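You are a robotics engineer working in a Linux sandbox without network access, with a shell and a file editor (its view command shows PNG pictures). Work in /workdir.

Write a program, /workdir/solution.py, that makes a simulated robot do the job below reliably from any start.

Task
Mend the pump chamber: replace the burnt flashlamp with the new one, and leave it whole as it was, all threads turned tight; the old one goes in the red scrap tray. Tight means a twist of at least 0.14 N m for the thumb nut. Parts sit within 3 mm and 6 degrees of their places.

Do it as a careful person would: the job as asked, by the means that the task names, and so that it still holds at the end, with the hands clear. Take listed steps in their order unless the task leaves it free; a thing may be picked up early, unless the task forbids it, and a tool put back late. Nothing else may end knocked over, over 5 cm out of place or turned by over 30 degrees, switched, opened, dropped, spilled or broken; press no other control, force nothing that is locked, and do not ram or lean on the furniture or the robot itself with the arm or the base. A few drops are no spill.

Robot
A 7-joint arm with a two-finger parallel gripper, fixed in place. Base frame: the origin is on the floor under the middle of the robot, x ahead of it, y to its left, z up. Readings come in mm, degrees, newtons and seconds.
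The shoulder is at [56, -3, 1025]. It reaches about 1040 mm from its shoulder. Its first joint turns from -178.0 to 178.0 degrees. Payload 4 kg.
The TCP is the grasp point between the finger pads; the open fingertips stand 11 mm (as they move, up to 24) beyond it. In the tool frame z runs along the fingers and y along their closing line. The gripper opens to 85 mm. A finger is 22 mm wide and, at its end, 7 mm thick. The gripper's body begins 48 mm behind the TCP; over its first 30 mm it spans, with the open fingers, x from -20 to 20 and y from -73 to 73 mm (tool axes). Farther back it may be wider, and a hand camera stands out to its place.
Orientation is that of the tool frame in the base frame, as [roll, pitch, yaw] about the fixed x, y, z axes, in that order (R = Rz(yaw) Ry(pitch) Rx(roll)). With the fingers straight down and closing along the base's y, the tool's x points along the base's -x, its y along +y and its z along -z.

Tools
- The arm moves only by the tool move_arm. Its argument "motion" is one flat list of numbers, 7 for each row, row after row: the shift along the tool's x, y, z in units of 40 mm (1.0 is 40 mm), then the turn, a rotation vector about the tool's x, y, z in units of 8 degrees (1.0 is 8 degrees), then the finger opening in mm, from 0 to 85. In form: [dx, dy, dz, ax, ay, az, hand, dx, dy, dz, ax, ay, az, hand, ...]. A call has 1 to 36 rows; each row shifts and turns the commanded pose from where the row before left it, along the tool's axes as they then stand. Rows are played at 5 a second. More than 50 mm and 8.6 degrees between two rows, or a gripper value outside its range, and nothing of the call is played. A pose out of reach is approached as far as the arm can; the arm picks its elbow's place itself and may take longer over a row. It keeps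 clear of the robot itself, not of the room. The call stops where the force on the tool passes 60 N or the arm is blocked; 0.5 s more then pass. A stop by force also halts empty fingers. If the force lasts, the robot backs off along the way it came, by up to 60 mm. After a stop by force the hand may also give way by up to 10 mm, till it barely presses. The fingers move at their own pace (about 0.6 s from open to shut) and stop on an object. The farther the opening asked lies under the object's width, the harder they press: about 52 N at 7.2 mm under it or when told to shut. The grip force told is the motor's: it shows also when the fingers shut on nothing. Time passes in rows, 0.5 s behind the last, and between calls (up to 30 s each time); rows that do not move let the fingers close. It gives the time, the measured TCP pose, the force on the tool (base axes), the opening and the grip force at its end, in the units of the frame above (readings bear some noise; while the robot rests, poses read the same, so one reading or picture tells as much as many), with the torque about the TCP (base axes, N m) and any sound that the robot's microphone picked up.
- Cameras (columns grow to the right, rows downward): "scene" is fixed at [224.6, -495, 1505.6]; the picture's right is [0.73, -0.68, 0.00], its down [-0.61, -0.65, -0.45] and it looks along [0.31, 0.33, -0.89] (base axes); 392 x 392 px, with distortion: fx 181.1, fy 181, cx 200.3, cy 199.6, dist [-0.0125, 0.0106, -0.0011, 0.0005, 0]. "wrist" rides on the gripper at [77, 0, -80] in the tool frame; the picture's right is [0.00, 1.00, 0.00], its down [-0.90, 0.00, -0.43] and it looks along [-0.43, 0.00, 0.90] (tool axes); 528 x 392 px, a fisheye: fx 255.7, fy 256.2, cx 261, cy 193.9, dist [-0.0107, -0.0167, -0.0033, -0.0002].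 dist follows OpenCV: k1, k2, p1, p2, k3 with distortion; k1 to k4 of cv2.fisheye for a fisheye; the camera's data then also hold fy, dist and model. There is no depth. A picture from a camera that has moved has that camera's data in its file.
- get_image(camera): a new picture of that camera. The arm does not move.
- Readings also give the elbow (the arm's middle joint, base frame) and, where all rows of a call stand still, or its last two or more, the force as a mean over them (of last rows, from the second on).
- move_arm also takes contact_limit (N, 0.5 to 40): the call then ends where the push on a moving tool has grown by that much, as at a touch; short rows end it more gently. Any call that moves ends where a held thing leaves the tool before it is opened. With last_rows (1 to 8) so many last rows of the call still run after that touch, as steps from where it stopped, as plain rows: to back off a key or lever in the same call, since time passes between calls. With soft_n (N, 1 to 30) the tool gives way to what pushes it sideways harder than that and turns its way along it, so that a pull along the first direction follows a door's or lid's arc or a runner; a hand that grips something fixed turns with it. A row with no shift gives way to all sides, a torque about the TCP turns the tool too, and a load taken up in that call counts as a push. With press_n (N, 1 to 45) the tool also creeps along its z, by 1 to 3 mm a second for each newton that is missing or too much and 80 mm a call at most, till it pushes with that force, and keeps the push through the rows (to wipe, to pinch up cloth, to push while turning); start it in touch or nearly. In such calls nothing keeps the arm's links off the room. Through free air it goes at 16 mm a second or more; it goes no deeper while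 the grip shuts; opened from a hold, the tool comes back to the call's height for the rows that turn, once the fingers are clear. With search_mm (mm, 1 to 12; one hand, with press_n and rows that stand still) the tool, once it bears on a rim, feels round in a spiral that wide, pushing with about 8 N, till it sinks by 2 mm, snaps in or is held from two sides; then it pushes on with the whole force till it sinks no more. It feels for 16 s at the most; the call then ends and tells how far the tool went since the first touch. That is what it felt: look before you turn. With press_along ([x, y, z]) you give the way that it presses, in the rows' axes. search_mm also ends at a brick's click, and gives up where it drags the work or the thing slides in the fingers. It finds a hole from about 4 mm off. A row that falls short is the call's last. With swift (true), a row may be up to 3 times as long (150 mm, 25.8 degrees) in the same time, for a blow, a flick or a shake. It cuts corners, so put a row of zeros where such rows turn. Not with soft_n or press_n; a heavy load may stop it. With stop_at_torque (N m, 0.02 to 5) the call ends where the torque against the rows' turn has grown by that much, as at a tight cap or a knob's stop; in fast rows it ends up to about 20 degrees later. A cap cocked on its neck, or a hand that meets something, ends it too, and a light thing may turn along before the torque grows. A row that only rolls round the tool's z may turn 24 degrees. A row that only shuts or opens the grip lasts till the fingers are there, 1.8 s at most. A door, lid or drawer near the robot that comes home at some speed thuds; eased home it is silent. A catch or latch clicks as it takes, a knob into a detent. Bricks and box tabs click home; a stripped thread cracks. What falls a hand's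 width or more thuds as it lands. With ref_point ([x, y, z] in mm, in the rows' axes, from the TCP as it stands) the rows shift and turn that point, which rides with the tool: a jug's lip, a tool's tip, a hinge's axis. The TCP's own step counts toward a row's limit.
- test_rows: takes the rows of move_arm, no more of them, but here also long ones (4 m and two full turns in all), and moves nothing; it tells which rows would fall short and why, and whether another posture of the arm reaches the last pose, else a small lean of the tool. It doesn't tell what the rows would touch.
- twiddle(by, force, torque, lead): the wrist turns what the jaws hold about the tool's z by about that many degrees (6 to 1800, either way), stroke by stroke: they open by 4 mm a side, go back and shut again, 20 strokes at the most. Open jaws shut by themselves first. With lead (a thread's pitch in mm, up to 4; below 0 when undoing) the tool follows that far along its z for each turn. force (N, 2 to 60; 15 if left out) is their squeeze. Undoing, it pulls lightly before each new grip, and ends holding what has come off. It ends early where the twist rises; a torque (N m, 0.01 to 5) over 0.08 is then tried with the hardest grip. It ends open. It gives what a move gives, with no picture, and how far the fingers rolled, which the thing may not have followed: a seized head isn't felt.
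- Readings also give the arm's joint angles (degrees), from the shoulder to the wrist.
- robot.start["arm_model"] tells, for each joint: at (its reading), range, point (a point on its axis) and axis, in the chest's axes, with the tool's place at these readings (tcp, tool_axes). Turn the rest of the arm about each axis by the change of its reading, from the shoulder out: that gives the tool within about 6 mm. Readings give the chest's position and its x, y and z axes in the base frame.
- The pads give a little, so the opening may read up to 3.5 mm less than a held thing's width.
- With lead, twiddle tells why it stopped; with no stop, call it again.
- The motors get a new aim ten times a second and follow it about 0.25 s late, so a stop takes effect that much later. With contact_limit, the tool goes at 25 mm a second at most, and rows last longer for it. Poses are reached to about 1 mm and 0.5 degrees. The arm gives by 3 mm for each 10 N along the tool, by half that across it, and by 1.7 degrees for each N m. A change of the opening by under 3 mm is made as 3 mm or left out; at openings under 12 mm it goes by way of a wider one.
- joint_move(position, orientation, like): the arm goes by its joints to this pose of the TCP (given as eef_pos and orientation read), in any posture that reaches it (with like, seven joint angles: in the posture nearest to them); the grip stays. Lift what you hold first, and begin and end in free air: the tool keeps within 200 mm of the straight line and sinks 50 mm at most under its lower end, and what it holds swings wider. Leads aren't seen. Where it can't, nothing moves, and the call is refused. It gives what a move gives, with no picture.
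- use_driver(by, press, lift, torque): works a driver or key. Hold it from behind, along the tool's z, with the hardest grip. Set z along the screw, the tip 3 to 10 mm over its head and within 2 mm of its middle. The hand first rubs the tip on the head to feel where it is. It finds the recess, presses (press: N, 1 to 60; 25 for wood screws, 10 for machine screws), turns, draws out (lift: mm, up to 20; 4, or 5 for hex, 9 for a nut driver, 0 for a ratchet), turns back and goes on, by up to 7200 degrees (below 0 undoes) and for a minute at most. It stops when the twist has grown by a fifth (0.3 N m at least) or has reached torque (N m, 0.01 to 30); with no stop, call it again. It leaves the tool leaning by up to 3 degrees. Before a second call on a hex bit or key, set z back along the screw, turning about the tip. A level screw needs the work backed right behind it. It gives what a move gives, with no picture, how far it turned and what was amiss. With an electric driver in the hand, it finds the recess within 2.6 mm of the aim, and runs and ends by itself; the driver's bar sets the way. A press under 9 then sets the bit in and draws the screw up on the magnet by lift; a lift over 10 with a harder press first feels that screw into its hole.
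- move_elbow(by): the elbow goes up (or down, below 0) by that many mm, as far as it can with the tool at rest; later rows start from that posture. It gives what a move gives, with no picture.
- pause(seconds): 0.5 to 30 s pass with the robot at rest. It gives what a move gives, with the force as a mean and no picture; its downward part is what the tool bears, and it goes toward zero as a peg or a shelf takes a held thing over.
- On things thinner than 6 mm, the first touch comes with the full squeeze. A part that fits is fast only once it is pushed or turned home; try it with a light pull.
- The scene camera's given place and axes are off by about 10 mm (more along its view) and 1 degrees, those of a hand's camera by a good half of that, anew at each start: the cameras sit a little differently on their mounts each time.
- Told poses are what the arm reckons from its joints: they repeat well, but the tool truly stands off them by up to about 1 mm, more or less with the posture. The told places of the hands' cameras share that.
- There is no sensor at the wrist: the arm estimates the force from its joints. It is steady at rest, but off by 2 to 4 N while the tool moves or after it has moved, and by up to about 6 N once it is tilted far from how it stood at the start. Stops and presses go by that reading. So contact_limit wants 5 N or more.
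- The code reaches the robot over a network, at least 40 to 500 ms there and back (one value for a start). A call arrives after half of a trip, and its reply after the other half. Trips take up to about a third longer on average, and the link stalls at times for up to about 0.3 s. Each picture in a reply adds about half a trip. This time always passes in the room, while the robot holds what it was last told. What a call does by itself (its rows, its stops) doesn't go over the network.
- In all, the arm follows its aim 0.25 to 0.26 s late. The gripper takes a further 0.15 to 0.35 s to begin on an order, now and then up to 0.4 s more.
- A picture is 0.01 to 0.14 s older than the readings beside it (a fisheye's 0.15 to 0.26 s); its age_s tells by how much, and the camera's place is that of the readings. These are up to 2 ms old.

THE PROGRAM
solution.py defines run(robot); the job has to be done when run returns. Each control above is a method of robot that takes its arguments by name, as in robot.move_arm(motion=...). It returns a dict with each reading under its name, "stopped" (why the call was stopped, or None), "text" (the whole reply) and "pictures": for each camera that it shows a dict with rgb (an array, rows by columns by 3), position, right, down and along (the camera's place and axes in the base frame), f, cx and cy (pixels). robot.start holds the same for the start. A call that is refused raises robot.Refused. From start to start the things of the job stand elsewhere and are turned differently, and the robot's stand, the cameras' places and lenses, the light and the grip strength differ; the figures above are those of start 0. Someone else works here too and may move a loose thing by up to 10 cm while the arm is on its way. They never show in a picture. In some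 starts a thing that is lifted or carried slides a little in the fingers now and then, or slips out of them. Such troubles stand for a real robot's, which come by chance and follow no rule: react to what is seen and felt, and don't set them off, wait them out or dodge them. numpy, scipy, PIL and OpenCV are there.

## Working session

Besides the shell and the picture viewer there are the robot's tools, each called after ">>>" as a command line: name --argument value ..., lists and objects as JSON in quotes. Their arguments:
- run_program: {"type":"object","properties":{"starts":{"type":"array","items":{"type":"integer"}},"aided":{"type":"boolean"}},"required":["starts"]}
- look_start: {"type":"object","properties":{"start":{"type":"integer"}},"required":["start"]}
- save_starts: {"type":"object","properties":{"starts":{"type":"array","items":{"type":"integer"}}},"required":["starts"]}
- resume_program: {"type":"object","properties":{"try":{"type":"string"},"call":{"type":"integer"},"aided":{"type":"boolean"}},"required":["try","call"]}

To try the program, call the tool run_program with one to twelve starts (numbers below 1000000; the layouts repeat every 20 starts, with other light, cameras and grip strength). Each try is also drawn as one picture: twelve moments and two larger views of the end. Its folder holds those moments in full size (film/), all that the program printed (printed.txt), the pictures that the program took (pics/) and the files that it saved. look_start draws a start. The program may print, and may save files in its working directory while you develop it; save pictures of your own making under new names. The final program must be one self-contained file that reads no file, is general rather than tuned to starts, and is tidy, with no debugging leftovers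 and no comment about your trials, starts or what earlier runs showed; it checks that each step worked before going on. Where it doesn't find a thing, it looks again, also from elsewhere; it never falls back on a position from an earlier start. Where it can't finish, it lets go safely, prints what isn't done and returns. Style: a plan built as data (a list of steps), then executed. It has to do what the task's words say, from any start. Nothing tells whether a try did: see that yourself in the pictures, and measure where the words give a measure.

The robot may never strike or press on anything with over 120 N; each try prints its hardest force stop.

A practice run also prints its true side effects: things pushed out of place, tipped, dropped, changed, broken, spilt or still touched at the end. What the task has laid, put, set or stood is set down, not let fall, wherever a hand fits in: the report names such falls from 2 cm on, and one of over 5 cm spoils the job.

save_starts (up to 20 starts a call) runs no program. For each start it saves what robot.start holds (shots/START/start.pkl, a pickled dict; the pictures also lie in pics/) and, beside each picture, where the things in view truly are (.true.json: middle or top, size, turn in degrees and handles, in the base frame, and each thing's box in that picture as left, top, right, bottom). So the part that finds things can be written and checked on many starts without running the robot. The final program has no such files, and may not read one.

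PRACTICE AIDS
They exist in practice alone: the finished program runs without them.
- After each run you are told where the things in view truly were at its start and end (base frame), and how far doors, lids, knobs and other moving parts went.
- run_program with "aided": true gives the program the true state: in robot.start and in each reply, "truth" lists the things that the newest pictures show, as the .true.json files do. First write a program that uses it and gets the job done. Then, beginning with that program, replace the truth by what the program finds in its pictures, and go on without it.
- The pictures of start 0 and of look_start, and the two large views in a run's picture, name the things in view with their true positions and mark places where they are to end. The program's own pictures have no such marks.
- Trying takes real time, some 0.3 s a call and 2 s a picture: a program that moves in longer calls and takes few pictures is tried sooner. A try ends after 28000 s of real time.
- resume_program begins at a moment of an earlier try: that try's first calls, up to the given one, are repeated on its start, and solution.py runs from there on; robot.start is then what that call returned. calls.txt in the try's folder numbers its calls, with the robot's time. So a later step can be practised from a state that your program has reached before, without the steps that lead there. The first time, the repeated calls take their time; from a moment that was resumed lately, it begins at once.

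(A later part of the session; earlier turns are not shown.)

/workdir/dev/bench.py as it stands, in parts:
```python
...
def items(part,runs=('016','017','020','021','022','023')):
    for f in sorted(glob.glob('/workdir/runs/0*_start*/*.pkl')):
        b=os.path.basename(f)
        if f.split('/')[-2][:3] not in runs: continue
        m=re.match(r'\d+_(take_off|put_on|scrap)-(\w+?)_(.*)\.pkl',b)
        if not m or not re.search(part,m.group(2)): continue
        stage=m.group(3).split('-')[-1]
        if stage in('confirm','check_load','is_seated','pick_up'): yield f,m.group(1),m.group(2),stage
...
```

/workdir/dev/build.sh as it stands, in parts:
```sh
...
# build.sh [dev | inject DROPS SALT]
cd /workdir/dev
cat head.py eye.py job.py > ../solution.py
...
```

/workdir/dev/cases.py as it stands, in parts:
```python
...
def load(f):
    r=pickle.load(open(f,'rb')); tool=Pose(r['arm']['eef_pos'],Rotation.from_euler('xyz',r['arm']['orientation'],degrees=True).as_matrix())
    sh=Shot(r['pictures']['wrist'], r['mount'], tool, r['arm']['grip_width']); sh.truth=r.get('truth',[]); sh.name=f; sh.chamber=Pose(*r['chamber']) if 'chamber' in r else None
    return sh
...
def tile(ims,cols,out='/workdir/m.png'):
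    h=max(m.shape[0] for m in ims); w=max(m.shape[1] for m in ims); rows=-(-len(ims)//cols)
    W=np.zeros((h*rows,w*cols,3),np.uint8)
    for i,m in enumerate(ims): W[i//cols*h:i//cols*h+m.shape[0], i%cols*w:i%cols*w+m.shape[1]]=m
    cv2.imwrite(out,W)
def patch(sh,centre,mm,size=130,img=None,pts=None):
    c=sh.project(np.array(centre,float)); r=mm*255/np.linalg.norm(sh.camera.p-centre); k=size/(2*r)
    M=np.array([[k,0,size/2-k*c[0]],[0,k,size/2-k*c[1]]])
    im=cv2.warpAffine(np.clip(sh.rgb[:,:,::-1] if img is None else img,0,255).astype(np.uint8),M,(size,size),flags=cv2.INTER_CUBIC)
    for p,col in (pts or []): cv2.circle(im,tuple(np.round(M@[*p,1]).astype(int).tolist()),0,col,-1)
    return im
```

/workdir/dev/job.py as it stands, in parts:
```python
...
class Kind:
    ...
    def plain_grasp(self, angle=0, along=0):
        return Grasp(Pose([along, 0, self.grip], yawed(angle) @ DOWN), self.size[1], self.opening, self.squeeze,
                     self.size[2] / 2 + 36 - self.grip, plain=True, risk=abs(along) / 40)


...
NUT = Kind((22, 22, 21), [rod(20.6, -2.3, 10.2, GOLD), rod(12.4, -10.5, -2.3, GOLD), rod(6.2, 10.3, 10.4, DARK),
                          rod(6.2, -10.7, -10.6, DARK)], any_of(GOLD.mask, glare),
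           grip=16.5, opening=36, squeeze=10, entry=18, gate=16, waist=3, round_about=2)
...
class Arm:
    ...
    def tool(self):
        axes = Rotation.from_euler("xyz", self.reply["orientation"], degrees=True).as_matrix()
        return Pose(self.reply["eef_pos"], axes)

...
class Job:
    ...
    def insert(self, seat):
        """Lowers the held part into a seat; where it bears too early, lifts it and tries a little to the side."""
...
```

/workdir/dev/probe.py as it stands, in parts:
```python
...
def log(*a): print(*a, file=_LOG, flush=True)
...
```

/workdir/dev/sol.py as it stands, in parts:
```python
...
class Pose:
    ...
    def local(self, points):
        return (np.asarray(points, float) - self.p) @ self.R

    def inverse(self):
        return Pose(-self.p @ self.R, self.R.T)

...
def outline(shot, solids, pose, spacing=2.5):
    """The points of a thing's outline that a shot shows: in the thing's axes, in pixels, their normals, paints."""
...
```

```bash
cd /workdir && cat dev/head.py dev/eye.py
```

```text
"""Replaces the flashlamp of a pump chamber.

The hand camera is first calibrated on the chamber itself. Each thing is then found by laying its outline on the
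pictures, the chamber is taken apart and put together again in the order of PLAN, and each step is checked by sight,
touch or sound, and tried afresh if it went wrong. Lengths are in mm, angles in degrees, forces in N.
"""
import functools
import itertools
import re
from dataclasses import dataclass, replace
from typing import Callable

import cv2
import numpy as np
from scipy import ndimage
from scipy.spatial import ConvexHull
from scipy.spatial.transform import Rotation


# ------------------------------------------------------------------------------------------------------ geometry

UP = np.array([0.0, 0.0, 1.0])
DOWN = np.diag([-1.0, 1.0, -1.0])       # the tool's axes when it points straight down
QUARTER_TURNS = Rotation.create_group("O").as_matrix().round()


def turn(vector):
    """The matrix of a rotation vector given in degrees."""
    return Rotation.from_rotvec(np.asarray(vector, float), degrees=True).as_matrix()


def yawed(angle):
    return turn([0, 0, angle])


def ramp(value, low, high):
    return np.clip((value - low) / (high - low), 0, 1)


def lattice(spans, cell):
    """A grid of points that fills a box, its faces included, at most cell apart."""
    steps = [np.linspace(low, high, int(np.ceil(abs(high - low) / cell)) + 1) for low, high in spans]
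    return np.stack(np.meshgrid(*steps, indexing="ij"), -1)


def skin(spans, cell):
    """Points all over the faces of a box."""
    points = lattice(spans, cell)
    inner = np.zeros(points.shape[:3], bool)
    inner[1:-1, 1:-1, 1:-1] = True
    return points[~inner]


def run_along(corners):
    """How far along a line each of its corners lies."""
    return np.r_[0, np.linalg.norm(np.diff(corners, axis=0), axis=1).cumsum()]


def spread_along(corners, count):
    """So many points, evenly spaced along a line with corners."""
    run = run_along(corners)
    return np.column_stack([np.interp(np.linspace(0, run[-1], count), run, values) for values in np.transpose(corners)])


class Pose:
    def __init__(self, position, axes=np.eye(3)):
        self.p, self.R = np.array(position, float), np.array(axes, float)

    def __matmul__(self, other):
        return Pose(self.place(other.p), self.R @ other.R)

    def place(self, points):
        return np.asarray(points, float) @ self.R.T + self.p

    def local(self, points):
        return (np.asarray(points, float) - self.p) @ self.R

    def inverse(self):
        return Pose(-self.p @ self.R, self.R.T)

    def nudged(self, step):
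        """This pose after a shift (mm) and a turn (degrees) along its own axes."""
        return self @ Pose(step[:3], turn(step[3:]))

    def raised(self, height):
        return Pose(self.p + [0, 0, height], self.R)

    def squared_to(self, direction):
        """This pose turned the least that lays one of its axes along a direction."""
        along = direction @ self.R
        nearest = np.abs(along).argmax()
        swing = np.cross(self.R[:, nearest] * np.sign(along[nearest]), direction)
        sine = np.linalg.norm(swing) + 1e-12
        return Pose(self.p, turn(swing / sine * np.degrees(np.arcsin(sine))) @ self.R)

    def step_to(self, other):
        """The shift and turn that nudged needs to make the other pose of this one."""
        return np.r_[self.local(other.p), Rotation.from_matrix(self.R.T @ other.R).as_rotvec(degrees=True)]

    @property
    def yaw(self):
        return np.degrees(np.arctan2(self.R[1, 0], self.R[0, 0]))

    @property
    def tilt(self):
        return np.degrees(np.arccos(np.clip(self.R[2, 2], -1, 1)))


# -------------------------------------------------------------------------------------------------------- seeing


def hue_mask(rgb, hue, spread, saturation, value):
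    """How surely (0 to 1) each colour is of the given hue and at least so strong and bright."""
    hsv = cv2.cvtColor(np.asarray(rgb, np.float32).reshape(-1, 1, 3), cv2.COLOR_RGB2HSV).reshape(rgb.shape)
    off = np.abs((hsv[..., 0] - hue + 180) % 360 - 180)
    return (ramp(off, spread + 4, spread) * ramp(hsv[..., 1], saturation - 0.1, saturation)
            * ramp(hsv[..., 2], 0.7 * value, value))


class Shot:
    """A white-balanced picture of the hand camera with its geometry."""

    def __init__(self, picture, mount, tool, opening):
        rgb = picture["rgb"].astype(np.float32)
        pixels = rgb[::4, ::4].reshape(-1, 3)
        pixels = pixels[(pixels.min(1) > 30) & (pixels.max(1) < 240)]
        gain = np.ones(3)
        for limit in (0.4, 0.25, 0.15):
            scaled = pixels * gain
            grey = scaled[np.ptp(scaled, axis=1) < limit * scaled.max(1)].mean(0)
            gain *= grey.mean() / grey
        balanced, blown_out = rgb * gain, ramp(rgb, 238, 252)
        self.rgb = (balanced + blown_out * (balanced.max(-1, keepdims=True) - balanced)).astype(np.float32)
        axes = np.column_stack([picture["right"], picture["down"], picture["along"]])
        self.told = Pose(picture["position"], Rotation.from_matrix(axes).as_matrix())
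        self.mount, self.tool, self.fingers = mount, tool, finger_solids(opening)
        self.focal = np.array([picture["f"], picture["fy"]], float)
        self.centre = np.array([picture["cx"], picture["cy"]], float)
        self.dist = np.array(picture["dist"], float)

    @property
    def camera(self):
        return self.told.nudged(self.mount)

    def project(self, points, camera=None):
        q = (camera or self.camera).local(points)
        radius = np.hypot(q[..., 0], q[..., 1]) + 1e-9
        angle = np.minimum(np.arctan2(radius, q[..., 2]), 1.5)
        scale = angle * np.polyval(np.r_[self.dist[::-1], 1], angle ** 2) / radius
        return q[..., :2] * scale[..., None] * self.focal + self.centre

    def shows(self, points):
        """Which points lie in the picture and are not hidden by the hand."""
        pixels, (rows, columns) = self.project(points), self.rgb.shape[:2]
        seen = (pixels > 3).all(-1) & (pixels < [columns - 4, rows - 4]).all(-1)
        seen &= np.linalg.norm(pixels - self.centre, axis=-1) < columns / 2 - 9
        eye, points = self.tool.local(self.camera.p), self.tool.local(points)
        for finger in self.fingers:
            seen &= finger.entry(eye, points) > 1
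        return seen

    def sample(self, pixels):
        pixels = pixels.astype(np.float32)
        return cv2.remap(self.rgb, pixels[..., 0], pixels[..., 1], cv2.INTER_CUBIC, borderMode=cv2.BORDER_REPLICATE)


class Paint:
    """A surface's colour: mixes of red, green and blue in which it stands out, and the range of its hue."""

    def __init__(self, mixes, *shade):
        self.mixes, self.shade = np.array(mixes, np.float32).reshape(-1, 3), shade

    def mask(self, rgb):
        return hue_mask(rgb, *self.shade)


BLUE = Paint((-1, 0, 1), 214, 14, 0.35, 22)
YELLOW = Paint((0.5, 0.5, -1), 52, 14, 0.25, 60)
GOLD = Paint((0.5, 0.5, -1), 45, 13, 0.3, 25)
COPPER = Paint([(1, -0.3, -0.7), (0, 1.5, -1.5)], 19, 11, 0.4, 30)
RED = Paint((1, -0.5, -0.5), 0, 9, 0.4, 50)
DARK = Paint((-1 / 3, -1 / 3, -1 / 3))
GLASS = Paint([(-1.7, 0, 1.7), (-1.4, 0.1, 1.6)])
STEEL = Paint([(1.5, 0, -1.5), (1.2, -0.1, -1.4)])
SOOT = Paint([(-0.6, 0, 0), (2, 0, -2)])


def glare(rgb):
    """How much each colour is that of a yellow or red metal with the light shining off it."""
    red, green, blue = np.moveaxis(rgb, -1, 0)
    return ramp(red, 225, 245) * ramp(red - blue, 15, 45) * ramp(green - blue, 10, 25)


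def sooty(rgb):
    warmth = rgb[..., 0] - rgb[..., 2]
    return ramp(rgb[..., 0], 190, 140) * ramp(warmth, 3, 9) * ramp(warmth, 70, 35)


def glassy(rgb):
    return ramp(rgb.min(-1), 40, 170) * (0.5 + 0.5 * ramp(rgb[..., 2] - rgb[..., 0], 0, 15))


def any_of(*colours):
    return lambda rgb: np.max([colour(rgb) for colour in colours], 0)


class Solid:
    """A convex prism: an anticlockwise outline drawn out along one axis."""

    def __init__(self, outline, low, high, paint=None, axis=2):
        outline = np.array(outline, float)
        n = len(outline)
        side = np.roll(outline, -1, 0) - outline
        side = np.c_[side[:, 1], -side[:, 0], np.zeros(n)] / np.linalg.norm(side, axis=1, keepdims=True)
        points = np.vstack([np.c_[outline, np.full(n, z)] for z in (low, high)])
        self.points = np.roll(points, axis + 1, 1)
        self.normals = np.roll(np.vstack([side, [0, 0, -1], [0, 0, 1]]), axis + 1, 1)
        self.offsets = (self.points @ self.normals.T).max(0)
        self.edges = np.array([edge for i in range(n) for edge in (
            (i, (i + 1) % n, i, n), (n + i, n + (i + 1) % n, i, n + 1), (i, n + i, (i - 1) % n, i))])
        self.paint = paint

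    def holds(self, points):
        return (points @ self.normals.T <= self.offsets).all(-1)

    def entry(self, eye, points):
        """At what share of the way from the eye to each point its ray enters the solid (inf: never)."""
        speed = (points - eye) @ self.normals.T
        share = (self.offsets - self.normals @ eye) / np.where(np.abs(speed) < 1e-9, 1e-9, speed)
        enter = np.where(speed < 0, share, 0).max(-1)
        return np.where(enter < np.where(speed >= 0, share, np.inf).min(-1), enter, np.inf)

    def rim(self, eye, spacing):
        """Points on the outline that the eye sees, with the directions along it and out of it."""
        facing = self.normals @ eye > self.offsets
        points, along, outward = [], [], []
        for a, b, one, other in self.edges[facing[self.edges[:, 2]] != facing[self.edges[:, 3]]]:
            edge = self.points[b] - self.points[a]
            length = np.linalg.norm(edge)
            if length < 0.6:
                continue
            n = max(1, int(length / spacing))
            out = np.cross(edge, self.points[a] - eye)
            out *= np.sign(out @ (self.normals[one] + self.normals[other])) / np.linalg.norm(out)
            points.append(self.points[a] + edge * ((np.arange(n) + 0.5) / n)[:, None])
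            along += [edge / length] * n
            outward += [out] * n
        return np.vstack(points), np.array(along), np.array(outward)


def box(x, y, z, paint=None):
    (x0, x1), (y0, y1), (z0, z1) = [(-v / 2, v / 2) if np.isscalar(v) else sorted(v) for v in (x, y, z)]
    return Solid([(x0, y0), (x1, y0), (x1, y1), (x0, y1)], z0, z1, paint)


def rod(diameter, low, high, paint=None, axis=2, centre=(0, 0)):
    angles = np.arange(20) * np.pi / 10
    return Solid(np.c_[np.cos(angles), np.sin(angles)] * diameter * 0.503 + centre, low, high, paint, axis)


def channel(length, width, height, wall, roof, paint):
    return [box(length, width, (height / 2 - roof, height / 2), paint)] + [
        box(length, (s * width / 2, s * (width / 2 - wall)), height, paint) for s in (-1, 1)]


def fingertip(opening):
    """How far the fingertips stand beyond the TCP."""
    return np.interp(opening, [20, 40, 57, 72, 85], [24, 22.5, 19.7, 16, 11])


def finger_solids(opening):
    tip, half = fingertip(opening), opening / 2
    return [box(70, 90, (-90, -50))] + [solid for s in (-1, 1) for solid in (
        box(24, (s * (half + 1.5), s * (half + 13)), (tip - 40, tip + 1)),
        box(40, (s * (half + 1.5), s * 75), (-70, tip - 34)))]


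def outline(shot, solids, pose, spacing=2.5):
    """The points of a thing's outline that a shot shows: in the thing's axes, in pixels, their normals, paints."""
    eye = pose.local(shot.camera.p)
    found = []
    for solid in solids:
        if solid.paint is None:
            continue
        points, along, outward = solid.rim(eye, spacing)
        seen = shot.shows(pose.place(points))
        for other in solids:
            if other is not solid:
                entry = other.entry(eye, points + outward * 0.6)
                seen &= np.isinf(entry) if other.paint is solid.paint else entry > 0.99
        pixels, ahead, beside = [shot.project(pose.place(points + d * 0.5)) for d in (0, along, outward)]
        normals = (ahead - pixels) @ [[0, 1], [-1, 0]]
        normals *= np.sign((normals * (beside - pixels)).sum(1, keepdims=True))
        normals /= np.linalg.norm(normals, axis=1, keepdims=True) + 1e-9
        if seen.any():
            found.append((points[seen], pixels[seen], normals[seen], solid.paint))
    return found


def match_edges(shot, solids, pose, reach):
    """Seeks the colour edge within reach (pixels) of each outline point."""
    steps = np.arange(-reach - 2.5, reach + 2.6, 0.5)
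    matches = []
    for points, pixels, normals, paint in outline(shot, solids, pose):
        line = pixels[:, None] + steps[:, None] * normals[:, None]
        colours = np.mean([shot.sample(line + k * normals[:, None, ::-1] * [1, -1]) for k in (-1, 0, 1)], 0)
        level = colours @ paint.mixes.T
        fall = np.maximum(level[:, 3:-5] + level[:, 2:-6] - level[:, 5:-3] - level[:, 6:-2], 0).max(-1) / 2
        score = fall[:, 1:-1] * (fall[:, 1:-1] >= np.maximum(fall[:, :-2], fall[:, 2:]))
        if paint.shade:
            mask = paint.mask(colours)
            score = score * mask[:, 1:-9] * (1 - 0.9 * mask[:, 10:])
        best = np.argmax(np.minimum(score, 25 + 0.2 * score) * np.exp(-(steps[5:-5] / reach) ** 2), 1)
        rows = np.arange(len(best))
        before, peak, after = [fall[rows, best + k] for k in range(3)]
        offset = steps[best + 5] + np.clip(0.25 * (after - before) / np.maximum(2 * peak - before - after, 1e-3), -1, 1)
        matches.append((points, pixels + offset[:, None] * normals, normals, ramp(score[rows, best], 4, 20)))
    return [np.concatenate(column) for column in zip(*matches)]


def settle(residuals, state, sigma, weights, scale):
    """Robust least squares; sigma holds how far each unknown is expected to lie from zero."""
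    state = state.copy()
    free = np.flatnonzero(sigma)
    for _ in range(4):
        error = residuals(state)
        slopes = np.column_stack([residuals(state + 0.02 * np.eye(len(state))[i]) - error for i in free]) / 0.02
        weighted = slopes.T * weights / (1 + (error / scale) ** 2) ** 2
        prior = 1 / sigma[free] ** 2
        state[free] -= np.linalg.solve(weighted @ slopes + np.diag(prior), weighted @ error + prior * state[free])
    return state


def fit(shots, solids, guess, sigma, reaches=(8, 4, 2, 1.5), calibrate=False):
    """Lays a thing's outline on the shots. Gives its pose and the share of the outline that lies on an edge.

    The share is taken for its ends and for its sides, and the lesser counts. With calibrate, the camera's seat on
    its mount is fitted too; edges found from afar then count for little, as they could lead it astray.
    """
    mount = shots[0].mount
    state = np.r_[np.zeros(6), mount]
    sigma = np.r_[sigma, np.multiply([4, 4, 8, 0.5, 0.5, 0.5], calibrate)]

    def residuals(state):
        pose = guess.nudged(state[:6])
        return np.concatenate([((shot.project(pose.place(points), shot.told.nudged(state[6:])) - pixels)
                                * normals).sum(1) for shot, (points, pixels, normals, _) in matches])

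    for reach in reaches:
        matches = [(shot, match_edges(shot, solids, guess.nudged(state[:6]), reach)) for shot in shots]
        matches = [(shot, match) for shot, match in matches if match]
        if not matches:
            return guess, 0.0
        weights = np.concatenate([match[3] for _, match in matches])
        state = settle(residuals, state, sigma, weights * (1.5 / reach) ** (2 * calibrate), 0.8 * reach)
        mount[:] = state[6:]
    error = residuals(state)
    on_edge = (weights > 0.2) & (np.abs(error) < 1.2)
    level_axes = np.argsort(np.abs(guess.R[2]))[:2]
    leverage = [(residuals(state + np.eye(12)[axis]) - error) ** 2 + 1e-9 for axis in level_axes]
    return guess.nudged(state[:6]), min(np.average(on_edge, weights=share) for share in leverage)


def evidence(shots, solids, pose):
    """How many points of a thing's outline lie on an edge, less half of those that do not."""
    total = 0
    for shot in shots:
        match = match_edges(shot, solids, pose, 1.5)
        if match:
            points, pixels, normals, weights = match
            error = ((shot.project(pose.place(points)) - pixels) * normals).sum(1)
            total += np.where((weights > 0.2) & (np.abs(error) < 1), 1, -0.5).sum()
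    return total


def seek(shots, face, colour, centre, radius, levels):
    """Level poses near centre at which all shots show a patch of this colour, the likeliest first.

    The face gives the patch's length, its width and its height over the thing's middle.
    """
    length, width, rise = face
    cell = max(2.0, width / 12)
    border = max(6.0, 2 * cell)

    def grid(span):
        steps = np.arange(-int(span / cell), int(span / cell) + 1) * cell
        return np.stack(np.meshgrid(steps, steps, [0.0]), -1)[:, :, 0]

    offsets, patch = grid(radius + length / 2 + border), grid(np.hypot(length, width) / 2 + border)
    stencils = {}
    for yaw in range(0, 180, 4 if length > 4 * width else 10):
        beyond = (np.abs(patch @ yawed(yaw))[..., :2] - [length / 2, width / 2]).max(-1)
        face, ring = beyond < 0, (beyond > 1) & (beyond < 1 + border)
        stencils[yaw] = (face / face.sum() - ring / ring.sum()).astype(np.float32)
    best = np.zeros(offsets.shape)
    for level in levels:
        points = offsets + [centre[0], centre[1], level + rise]
        plans = [np.where(shot.shows(points), colour(shot.sample(shot.project(points))), np.nan) for shot in shots]
        plan = np.nan_to_num(np.fmin.reduce(plans)).astype(np.float32)
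        for yaw, stencil in stencils.items():
            score = cv2.filter2D(plan, -1, stencil)
            better = score > best[..., 0]
            best[better, 0], best[better, 1:] = score[better], (level, yaw)
    scores = best[..., 0] * (np.linalg.norm(offsets, axis=-1) < radius)
    poses = []
    while scores.max() > 0.15 and len(poses) < 8:
        at = np.unravel_index(scores.argmax(), scores.shape)
        poses.append(Pose(offsets[at] + [centre[0], centre[1], best[at][1]], yawed(best[at][2])))
        apart = np.abs((offsets - offsets[at]) @ poses[-1].R)
        scores[(apart[..., 0] < 0.7 * length) & (apart[..., 1] < width)] = 0
    return poses


def carve(shots, colour, grid):
    """How surely each point of a grid lies within something of this colour, by the two shots that doubt it most."""
    points = grid.reshape(len(grid), -1, 3)
    views = [np.where(shot.shows(points), colour(shot.sample(shot.project(points))), np.nan) for shot in shots]
    return np.nan_to_num(np.sort(views, 0)[:2].mean(0)).reshape(grid.shape[:3])


def tumble(grid, filled, solids, rng, tries=300):
    """Poses, any way up, at which a thing fills what has been carved out of a grid, the likeliest first."""
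    hull = ConvexHull(np.vstack([solid.points for solid in solids]))
    size, corner, cell = hull.max_bound - hull.min_bound, grid[0, 0, 0], grid[1, 1, 1] - grid[0, 0, 0]
    cloud = rng.uniform(hull.min_bound - 6, hull.max_bound + 6, (5000, 3))
    beyond = (np.c_[cloud, np.ones(len(cloud))] @ hull.equations.T).max(1)
    probes = np.vstack([cloud[(beyond < -1) & (beyond > -6)][:120], cloud[beyond > 1.5][:120]])

    def score(states):
        places = probes @ turn(-states[:, 3:]) + states[:, None, :3]
        values = ndimage.map_coordinates(filled, np.moveaxis((places - corner) / cell, -1, 0), order=1)
        return values[:, :120].mean(1) - values[:, 120:].mean(1)

    odds = ndimage.uniform_filter(filled.astype(float), int(size.min() / cell.max())).clip(0).ravel() ** 3 + 1e-12
    states = np.c_[rng.choice(grid.reshape(-1, 3), tries, p=odds / odds.sum()), rng.normal(0, 70, (tries, 3))]
    best = score(states)
    for spread in np.geomspace(1, 0.1, 120):
        steps = rng.normal(0, spread, states.shape) * rng.random((tries, 1)) * np.repeat([0.15 * size.max(), 40], 3)
        scores = score(states + steps)
        better = scores > best
        states[better] += steps[better]
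        best[better] = scores[better]
    return [Pose(states[i, :3], turn(states[i, 3:])) for i in np.argsort(-best) if best[i] > 0.12]
```

```bash
cd /workdir && cat dev/probe.py && cat dev/cases.py && cat dev/mont.py && cat dev/sm.sh && du -sh runs && df -h . | tail -1
```

```text
# ======== dev instrumentation (never in the final program)
import pickle as _pk, sys as _sys, traceback as _tb
_LOG = open('log.txt', 'w')
def log(*a): print(*a, file=_LOG, flush=True)
def _f(v, n=1): return '[' + ' '.join('%.*f' % (n, x) for x in np.ravel(v)) + ']'
def _who(skip=('call', 'play', 'look', '_call', '_look', 'follow', '_fit', '<listcomp>', '<lambda>', 'attempt', '_attempt', 'run', '_run', '<module>')):
    f = _sys._getframe(1); out = []
    while f and f.f_code.co_name != 'attempt':
        if f.f_code.co_name not in skip and not f.f_code.co_name.startswith('_'): out.append(f.f_code.co_name)
        f = f.f_back
    return '.'.join(out[::-1][-4:])
_S = {'n': 0, 'step': '', 'job': None, 'seen': set()}
_call0 = Arm.call
def _call(self, control, **kw):
    try: return _call0(self, control, **kw)
    finally:
        r = self.reply
        extra = [l[:160] for l in r['text'].split('\n') if not l.startswith(('clock','eef_pos','orientation','contact_force','torque:','grip_width','grasp_force','joint angles','elbow','chest','joints allow','mean force','stopped'))]
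        log('   ', _who(), r['clock'], _f(r['eef_pos']), _f(r['orientation']), 'F', _f(r['contact_force'], 0), 'w', r['grip_width'], r['grasp_force'], (r['stopped'] or '')[:90], extra or '')
Arm.call = _call
def _look(self):
    rep = dict(self.robot.get_image(camera='wrist')); rep['arm'] = {k: v for k, v in self.reply.items() if k != 'pictures'}
    rep['mount'] = self.mount.copy(); j = _S['job']; _S['n'] += 1
    if j.chamber: rep['chamber'] = (j.chamber.p, j.chamber.R)
    name = '%03d_%s_%s' % (_S['n'], _S['step'], _who().replace('.', '-'))
    _pk.dump(rep, open(name + '.pkl', 'wb')); log('  pic', name)
    for t in rep.get('truth', []):
        st = (t['name'], tuple(t.get('centre', t.get('top'))), t.get('yaw'), t.get('tilt'))
        if st not in _S['seen']: _S['seen'].add(st); log('        truth', st)
    sh = Shot(rep['pictures']['wrist'], self.mount, self.tool, self.width); sh.truth = rep.get('truth', [])
    return sh
Arm.look = _look
_fit0 = fit
def fit(shots, solids, guess, *a, **kw):
    pose, share = _fit0(shots, solids, guess, *a, **kw)
    log('  fit', _who(), 'share %.2f' % share, 'step', _f(guess.step_to(pose)), 'at', _f(pose.p), 'yaw %.1f' % pose.yaw, _f(shots[0].mount, 2) if kw.get('calibrate') else '')
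    return pose, share
_lower0 = Job.lower_onto
def _lower(self, pose):
    h = _lower0(self, pose); e = pose.local((self.arm.tool @ self.in_hand).p); e2 = self.held.seat.local((self.arm.tool @ self.in_hand).p)
    log('  TOUCH', _S['step'], 'h %.1f' % h, 'off aim', _f(e[:2]), 'off seat', _f(e2[:2]) if abs(e2[:2]).max() < 9 else '-'); return h
Job.lower_onto = _lower
_attempt0 = Job.attempt
def _attempt(self, action, part):
    _S['job'] = self; _S['step'] = action.__name__.strip('<>') + ('-' + part.name.replace(' ', '') if part else '')
    log('=== STEP', _S['step'])
    def _act(job, p):
        try: return action(job, p)
        except Trouble as t: log('!!! TROUBLE', _S['step'], t); _S['troubles'] = _S.get('troubles', 0) + 1; raise
    return _attempt0(self, _act, part)
Job.attempt = _attempt
_run0 = run
def run(robot):
    try: _run0(robot); log('END')
    except Exception: log('CRASH', _tb.format_exc()); raise
import pickle,glob,re,ast,numpy as np,cv2,sys
import sol
from sol import *
def load(f):
    r=pickle.load(open(f,'rb')); tool=Pose(r['arm']['eef_pos'],Rotation.from_euler('xyz',r['arm']['orientation'],degrees=True).as_matrix())
    sh=Shot(r['pictures']['wrist'], r['mount'], tool, r['arm']['grip_width']); sh.truth=r.get('truth',[]); sh.name=f; sh.chamber=Pose(*r['chamber']) if 'chamber' in r else None
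    return sh
def cases(pat='015'):
    for d in sorted(glob.glob(f'/workdir/runs/{pat}_*')):
        for l in open(d+'/log.txt'):
            if l.startswith('LIES'):
                name=l[5:l.index('{')].strip(); t=ast.literal_eval(l[l.index('{'):l.index('}')+1]); n=name.replace(' ','')
                fr=np.array([float(v) for v in l[l.rindex('[')+1:-2].split()])
                wide=sorted(glob.glob(f'{d}/*_wide-{n}_take_off-view_from_above.pkl'))[:4]; close=sorted(glob.glob(f'{d}/*_close-{n}_take_off.pkl'))[:4]
                if len(close)==4: yield d[-3:],name,t,fr,wide,close
def tile(ims,cols,out='/workdir/m.png'):
    h=max(m.shape[0] for m in ims); w=max(m.shape[1] for m in ims); rows=-(-len(ims)//cols)
    W=np.zeros((h*rows,w*cols,3),np.uint8)
    for i,m in enumerate(ims): W[i//cols*h:i//cols*h+m.shape[0], i%cols*w:i%cols*w+m.shape[1]]=m
    cv2.imwrite(out,W)
def patch(sh,centre,mm,size=130,img=None,pts=None):
    c=sh.project(np.array(centre,float)); r=mm*255/np.linalg.norm(sh.camera.p-centre); k=size/(2*r)
    M=np.array([[k,0,size/2-k*c[0]],[0,k,size/2-k*c[1]]])
    im=cv2.warpAffine(np.clip(sh.rgb[:,:,::-1] if img is None else img,0,255).astype(np.uint8),M,(size,size),flags=cv2.INTER_CUBIC)
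    for p,col in (pts or []): cv2.circle(im,tuple(np.round(M@[*p,1]).astype(int).tolist()),0,col,-1)
    return im
import sys, cv2, numpy as np
# usage: mont.py out cols scale files...
out, cols, sc = sys.argv[1], int(sys.argv[2]), float(sys.argv[3])
ims=[]
for f in sys.argv[4:]:
    crop=None
    if '@' in f: f,c=f.split('@'); crop=list(map(int,c.split(',')))
    m=cv2.imread(f) if f.endswith('png') else np.ascontiguousarray(list(__import__('pickle').load(open(f,'rb'))['pictures'].values())[0]['rgb'][:,:,::-1])
    if crop: m=m[crop[1]:crop[3],crop[0]:crop[2]]
    m=cv2.resize(m,None,fx=sc,fy=sc,interpolation=cv2.INTER_CUBIC)
    cv2.putText(m,'/'.join(f.split('/')[-2:])[-30:],(4,14),0,0.45,(0,255,255),1)
    ims.append(m)
h=max(m.shape[0] for m in ims); w=max(m.shape[1] for m in ims)
rows=-(-len(ims)//cols)
W=np.zeros((h*rows,w*cols,3),np.uint8)
for i,m in enumerate(ims): W[i//cols*h:i//cols*h+m.shape[0], i%cols*w:i%cols*w+m.shape[1]]=m
cv2.imwrite(out,W)
#!/bin/bash
# summary of a run number
for d in /workdir/runs/$1_start*; do
  echo "## ${d##*/} $(grep -c '^  pic' $d/log.txt) pics; $(tail -1 $d/log.txt | cut -c1-60) $(cut -c1-70 $d/printed.txt | grep -v '^The flashlamp')"
  grep -E "TROUBLE|CRASH" $d/log.txt | cut -c13-110 | sed 's/ injected/*/' | uniq -c | sed 's/^ *1 //; s/^ *//' | tr '\n' '|'; echo
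  grep -E "stopped" $d/log.txt | grep -vE "as much as was asked|left the tool" | cut -c1-220
done
12G	runs
/dev/vda        252G   14G   69G  17% /
```

```bash
cd /workdir && ls runs/029_start403 | grep -i "leftnut" | head -60; python dev/mont.py m.png 2 1.3 runs/029_start403/108_*.pkl runs/029_start403/109_*.pkl
```

```text
025_take_off-leftnut_take_off-fetch-reach_for.pkl
026_take_off-leftnut_reach_for-approach-there-confirm.pkl
027_take_off-leftnut_reach_for-approach-there-confirm.pkl
028_take_off-leftnut_fetch-reach_for-approach-confirm.pkl
029_take_off-leftnut_take_off-fetch-reach_for-pick_up.pkl
030_take_off-leftnut_take_off-set_aside-set_down-check_load.pkl
031_take_off-leftnut_take_off-set_aside-confirm.pkl
104_put_on-leftnut_put_on-fetch-reach_for.pkl
105_put_on-leftnut_reach_for-approach-there-confirm.pkl
106_put_on-leftnut_reach_for-approach-there-confirm.pkl
107_put_on-leftnut_fetch-reach_for-approach-confirm.pkl
108_put_on-leftnut_put_on-fetch-reach_for-pick_up.pkl
109_put_on-leftnut_put_on-insert-check_load.pkl
110_put_on-leftnut_put_on-insert-check_load.pkl
111_put_on-leftnut_put_on-insert-check_load.pkl
112_put_on-leftnut_put_on-insert-check_load.pkl
113_put_on-leftnut_put_on-insert-check_load.pkl
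114_put_on-leftnut_put_on-insert-check_load.pkl
115_put_on-leftnut_put_on-insert-check_load.pkl
116_put_on-leftnut_put_on-insert-check_load.pkl
117_put_on-leftnut_put_on-insert-check_load.pkl
118_put_on-leftnut_put_on-insert-check_load.pkl
119_put_on-leftnut_put_on-insert-check_load.pkl
120_put_on-leftnut_put_on-insert-check_load.pkl
121_put_on-leftnut_put_on-insert-check_load.pkl
122_put_on-leftnut_put_on-insert-check_load.pkl
123_put_on-leftnut_put_on-insert-check_load.pkl
124_put_on-leftnut_put_on-insert-check_load.pkl
125_put_on-leftnut_put_on-insert-check_load.pkl
126_put_on-leftnut_put_on-insert-check_load.pkl
127_put_on-leftnut_put_on-insert-check_load.pkl
128_put_on-leftnut_put_on-insert-check_load.pkl
129_put_on-leftnut_put_on-insert-check_load.pkl
130_put_on-leftnut_put_on-set_aside-set_down-check_load.pkl
131_put_on-leftnut_put_on-set_aside-set_down-check_load.pkl
132_put_on-leftnut_put_on-set_aside-set_down-check_load.pkl
133_put_on-leftnut_put_on-set_aside-set_down-check_load.pkl
134_put_on-leftnut_put_on-set_aside-set_down-check_load.pkl
```

View /workdir/m.png

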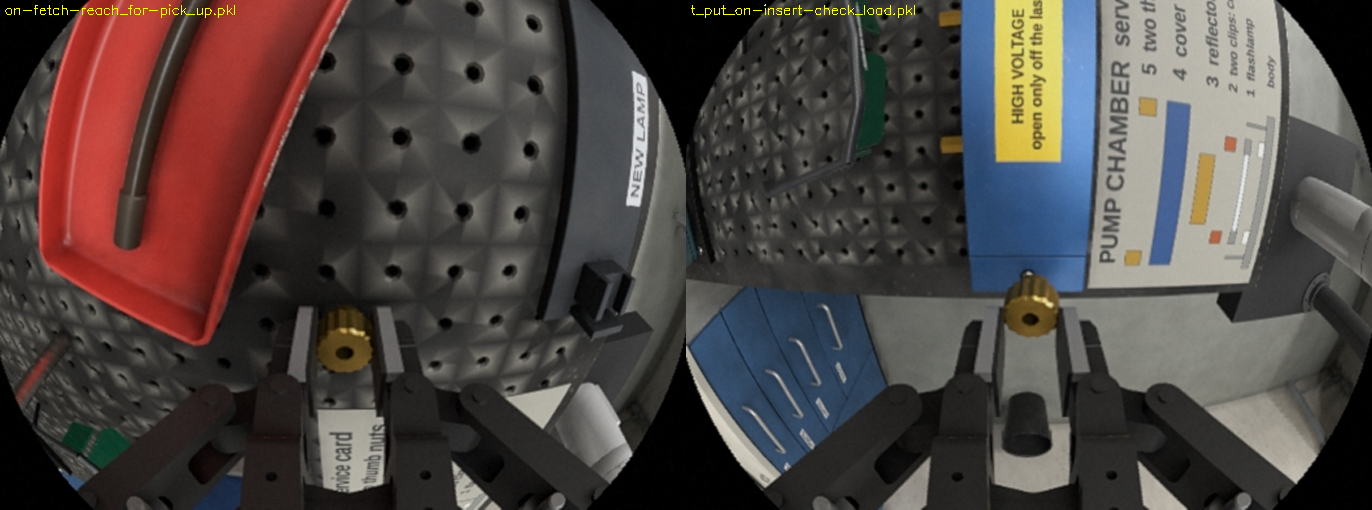

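```bash
cd /workdir && cat > dev/g1.py <<'E'
import glob,re,collections,numpy as np
rows=collections.defaultdict(list)
for d in sorted(glob.glob('runs/02[1369]_*')+glob.glob('runs/019_*')+glob.glob('runs/02[78]_*')):
    try: L=open(d+'/log.txt').read().splitlines()
    except: continue
    step=''
    for i,l in enumerate(L):
        if l.startswith('=== STEP'): step=l[9:]
        if l.startswith('  pic'): pic=l[6:]
        m=re.match(r'  fit (\S*check_load)\.fit share (\S+) step \[(.*?)\]',l)
        if m:
            k=re.sub('left|right','',step.split('-')[-1])
            st=np.array(m.group(3).split(),float)
            rows[k].append((float(m.group(2)),np.linalg.norm(st[:3]),np.linalg.norm(st[3:]),d[5:],pic,st))
for k,v in rows.items():
    s=np.array([x[0] for x in v])
    print(k,len(v),'share pct',np.percentile(s,[0,2,10,50,90]).round(2),'shift pct',np.percentile([x[1] for x in v],[50,90,98,100]).round(1))
    seen=set()
    for x in v:
        if (x[0]<0.45 or x[1]>2.5 or x[2]>3) and (x[3],x[4][4:]) not in seen:
            seen.add((x[3],x[4][4:])); print('    %.2f'%x[0],x[5],x[3],x[4][:70])
E
python dev/g1.py | cut -c1-190
```

```text
nut 211 share pct [0.   0.06 0.19 0.56 0.76] shift pct [ 0.8  6.2 10.1 10.3]
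    0.59 [ 0.8  0.  -0.2 -0.  -4.8  0. ] 021_start132 129_put_on-rightnut_put_on-insert-check_load
    0.43 [-0.9  0.1  1.3  0.   0.9 -0. ] 021_start137 121_put_on-rightnut_put_on-insert-check_load
    0.81 [-2.2 -0.   2.8  0.   1.4 -0. ] 021_start139 116_put_on-leftnut_put_on-insert-check_load
    0.32 [-0.8  0.1  0.7 -0.   0.6  0. ] 023_start212 030_take_off-leftnut_take_off-set_aside-set_down-check_load
    0.39 [-0.7  0.1  1.2  0.   1.3  0. ] 023_start212 125_put_on-rightnut_put_on-insert-check_load
    0.09 [-0.1  0.1  0.7  0.   1.5  0. ] 026_start302 023_take_off-rightnut_take_off-set_aside-set_down-check_load
    0.19 [-0.4  0.  -5.3 -0.  -0.7  0. ] 026_start303 186_put_on-leftnut_put_on-insert-check_load
    0.39 [0.1 0.1 1.4 0.  2.  0. ] 026_start305 023_take_off-rightnut_take_off-set_aside-set_down-check_load
    0.42 [ 0.2  0.2  0.8 -0.   2.2  0. ] 026_start305 030_take_off-leftnut_take_off-set_aside-set_down-check_load
    0.29 [-0.7 -0.1  0.3  0.  -0.5  0. ] 026_start312 039_take_off-rightnut_fetch-set_aside-set_down-check_load
    0.43 [ 0.8  0.1 -0.6 -0.   1.3 -0. ] 026_start312 055_take_off-leftnut_take_off-set_aside-set_down-check_load
    0.52 [ 0.6 -0.   0.2 -0.  -5.1 -0. ] 026_start312 190_put_on-rightnut_put_on-insert-check_load
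    0.44 [ 0.1  0.1  0.1  0.   1.8 -0. ] 027_start302 030_take_off-leftnut_take_off-set_aside-set_down-check_load
    0.28 [-0.1  0.1 -0.2  0.   1.7  0. ] 027_start320 030_take_off-leftnut_take_off-set_aside-set_down-check_load
    0.79 [ 0.5  0.1 -2.6 -0.   2.6  0. ] 027_start331 023_take_off-rightnut_take_off-set_aside-set_down-check_load
    0.92 [ 0.3  0.  -1.5 -0.   3.3  0. ] 027_start331 030_take_off-leftnut_take_off-set_aside-set_down-check_load
    0.44 [ 0.1 -0.1 -0.1 -0.   0.8 -0. ] 027_start331 157_put_on-rightnut_put_on-insert-check_load
    0.54 [ 2.3  0.1 -1.1 -0.   0.8  0. ] 028_start337 051_take_off-rightnut_fetch-set_aside-set_down-check_load
    0.39 [ 0.1  0.1  0.4  0.   1.5 -0. ] 029_start400 023_take_off-rightnut_take_off-set_aside-set_down-check_load
    0.17 [ -1.2   0.  -10.2  -0.   -2.    0. ] 029_start403 109_put_on-leftnut_put_on-insert-check_load
    0.13 [-0.5  0.  -3.4 -0.  -0.7 -0. ] 029_start403 130_put_on-leftnut_put_on-set_aside-set_down-check_load
    0.41 [-2.3  2.7 -0.   0.   0.   0. ] 029_start406 136_put_on-rightnut_fetch-set_aside-set_down-check_load
    0.43 [ 0.4  0.  -0.5  0.  -0.2  0. ] 029_start406 161_put_on-rightnut_put_on-insert-check_load
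    0.08 [ 0.3  0.1 -0.4  0.   0.7  0. ] 029_start409 023_take_off-rightnut_take_off-set_aside-set_down-check_load
    0.42 [ 1.6 -1.3  0.   0.   0.   0. ] 029_start410 124_put_on-rightnut_fetch-set_aside-set_down-check_load
    0.42 [ 0.   0.1 -0.4  0.   1.3 -0. ] 029_start411 116_put_on-rightnut_put_on-insert-check_load
cover 84 share pct [0.53 0.72 0.94 0.98 1.  ] shift pct [0.4 0.9 2.7 5.7]
    0.99 [-0.3  0.2 -5.7  0.  -0.2 -0. ] 021_start138 037_take_off-cover_take_off-set_aside-set_down-check_load
    0.95 [-0.  -0.1 -5.2  0.  -0.6 -0. ] 029_start406 037_take_off-cover_take_off-set_aside-set_down-check_load
hood 108 share pct [0.   0.   0.55 0.81 0.86] shift pct [ 0.4  1.2  6.4 10. ]
    0.88 [-0.2  0.1 -2.9 -0.   0.1 -0. ] 026_start300 069_take_off-hood_take_off-set_aside-set_down-check_load
    0.73 [-0.2  0.5 -3.8 -0.   0.2  0. ] 026_start302 053_take_off-hood_take_off-set_aside-set_down-check_load
    0.86 [ -0.5  -0.1 -10.    0.    0.2  -0. ] 026_start315 065_take_off-hood_take_off-set_aside-set_down-check_load
    0.71 [ 0.1 -0.1 -5.6  0.   0.  -0. ] 027_start302 143_put_on-hood_put_on-insert-check_load
    0.48 [ 1.1  0.4  0.2  0.  -0.  -3.6] 027_start320 059_take_off-hood_fetch-set_aside-set_down-check_load
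    0.00 [ 0.   0.   6.3  0.   0.5 -0. ] 028_start305 057_take_off-hood_take_off-set_aside-set_down-check_load
    0.00 [0. 0. 0. 0. 0. 0.] 028_start305 058_take_off-hood_set_aside-set_down-lower_onto-check_load
    0.83 [-0.2 -0.1 -5.3 -0.   0.7  0. ] 029_start401 096_put_on-hood_put_on-insert-check_load
clip 205 share pct [0.13 0.54 0.65 0.95 0.99] shift pct [0.5 1.3 2.9 4.9]
    0.66 [ 0.3  0.  -3.3 -0.   0.8  0. ] 021_start150 058_take_off-rightclip_take_off-set_aside-set_down-check_load
    0.99 [ 0.3  0.  -3.9  0.   0.6  0. ] 026_start303 058_take_off-rightclip_take_off-set_aside-set_down-check_load
    0.13 [ 0.1  1.3  0.8 -2.7 -0.   0. ] 026_start305 075_take_off-leftclip_fetch-set_aside-set_down-check_load
    0.37 [-2.1  0.1  0.   0.   1.7 -0. ] 026_start310 160_put_on-leftclip_fetch-set_aside-set_down-check_load
    0.20 [ 1.7 -0.1  2.4 -0.   0.1  0. ] 026_start312 103_take_off-leftclip_fetch-set_aside-set_down-check_load
    0.99 [ 0.9 -0.1 -2.6 -0.   1.4 -0. ] 027_start302 128_put_on-rightclip_put_on-insert-check_load
    0.54 [-1.5 -0.1  2.2  0.   0.6 -0. ] 027_start320 094_take_off-leftclip_fetch-set_aside-set_down-check_load
    0.97 [ 0.4  0.1 -4.2 -0.   0.9  0. ] 028_start337 197_put_on-leftclip_put_on-insert-check_load
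    0.96 [-2.7 -0.1 -0.9  0.  -3.4  0. ] 029_start402 089_take_off-leftclip_fetch-set_aside-set_down-check_load
burntlamp 38 share pct [0.43 0.48 0.62 0.78 0.84] shift pct [0.9 1.3 1.6 1.8]
    0.43 [ 0.8  0.3 -0.1 -0.  -0.   0. ] 029_start408 066_scrap-burntlamp_scrap-set_down-check_load
newlamp 50 share pct [0.22 0.38 0.49 0.64 0.78] shift pct [0.3 0.8 1.7 5.2]
    0.42 [ 0.5 -0.   0.1 -0.  -0.2  0. ] 021_start139 073_put_on-newlamp_put_on-insert-check_load
    0.22 [ 1.5  0.2 -0.  -0.  -0.1 -0. ] 026_start300 108_put_on-newlamp_put_on-insert-check_load
    0.44 [ 0.2  0.2 -0.1 -0.  -0.1  0. ] 026_start310 093_put_on-newlamp_put_on-insert-check_load
    0.38 [ 0.1  0.  -0.1 -0.  -0.   0. ] 029_start411 073_put_on-newlamp_put_on-insert-check_load
lambda 18 share pct [0.   0.   0.   0.   0.12] shift pct [3.1 7.4 7.4 7.5]
    0.00 [ 0.   0.   7.1  0.   0.6 -0. ] 028_start305 067_lambda_set_aside-set_down-check_load
    0.00 [0. 0. 0. 0. 0. 0.] 028_start305 068_lambda_set_aside-set_down-lower_onto-check_load
    0.09 [-0.1 -0.  -0.7  0.   1.  -0. ] 029_start403 135_lambda_set_aside-set_down-check_load
```

```bash
cd /workdir && cat > dev/g2.py <<'E'
import sys; sys.path.insert(0,'/workdir/dev')
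from cases import *
fs=['029_start409/023','026_start302/023','027_start320/030','026_start312/039','023_start212/030','026_start303/186','029_start403/109','029_start403/130','029_start411/116','029_start400/023','021_start139/116','027_start331/030']
ims=[]
for f in fs:
    sh=load(glob.glob('/workdir/runs/'+f+'_*.pkl')[0])
    exp=sh.tool@NUT.plain_grasp().pose.inverse()
    pts=[(p,(0,255,0)) for o in outline(sh,NUT.solids,exp) for p in o[1]]
    im=patch(sh,exp.p,32,300,pts=pts); cv2.putText(im,f,(4,14),0,0.45,(0,255,255),1); ims.append(im)
    t=[t for t in sh.truth if 'nut' in t['name']]
    print(f,[(exp.local(x['centre']).round(1),x.get('tilt')) for x in t if np.linalg.norm(exp.p-x['centre'])<30])
tile(ims,4)
E
python dev/g2.py
```

```text
029_start409/023 [(array([ 2. ,  0.1, -2.4]), 1)]
026_start302/023 [(array([ 0.9,  0.5, -1.3]), 1)]
027_start320/030 [(array([ 0. ,  0.2, -2.2]), 1)]
026_start312/039 [(array([-0.8, -0.7, -9.9]), 2)]
023_start212/030 [(array([-0.5,  0.1,  0.3]), 1)]
026_start303/186 [(array([  0.4,   0.6, -13.9]), 1)]
029_start403/109 [(array([ -7.6,   2. , -13.9]), 7)]
029_start403/130 [(array([ -6.2,   1.2, -14.2]), 7)]
029_start411/116 [(array([-0.1,  0.2, -1.2]), 0)]
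029_start400/023 [(array([-0.7, -0.6, -1.8]), 1)]
021_start139/116 [(array([-5.9,  0. ,  4.6]), 1)]
027_start331/030 [(array([-0.5, -0.2, -1.1]), 1)]
```

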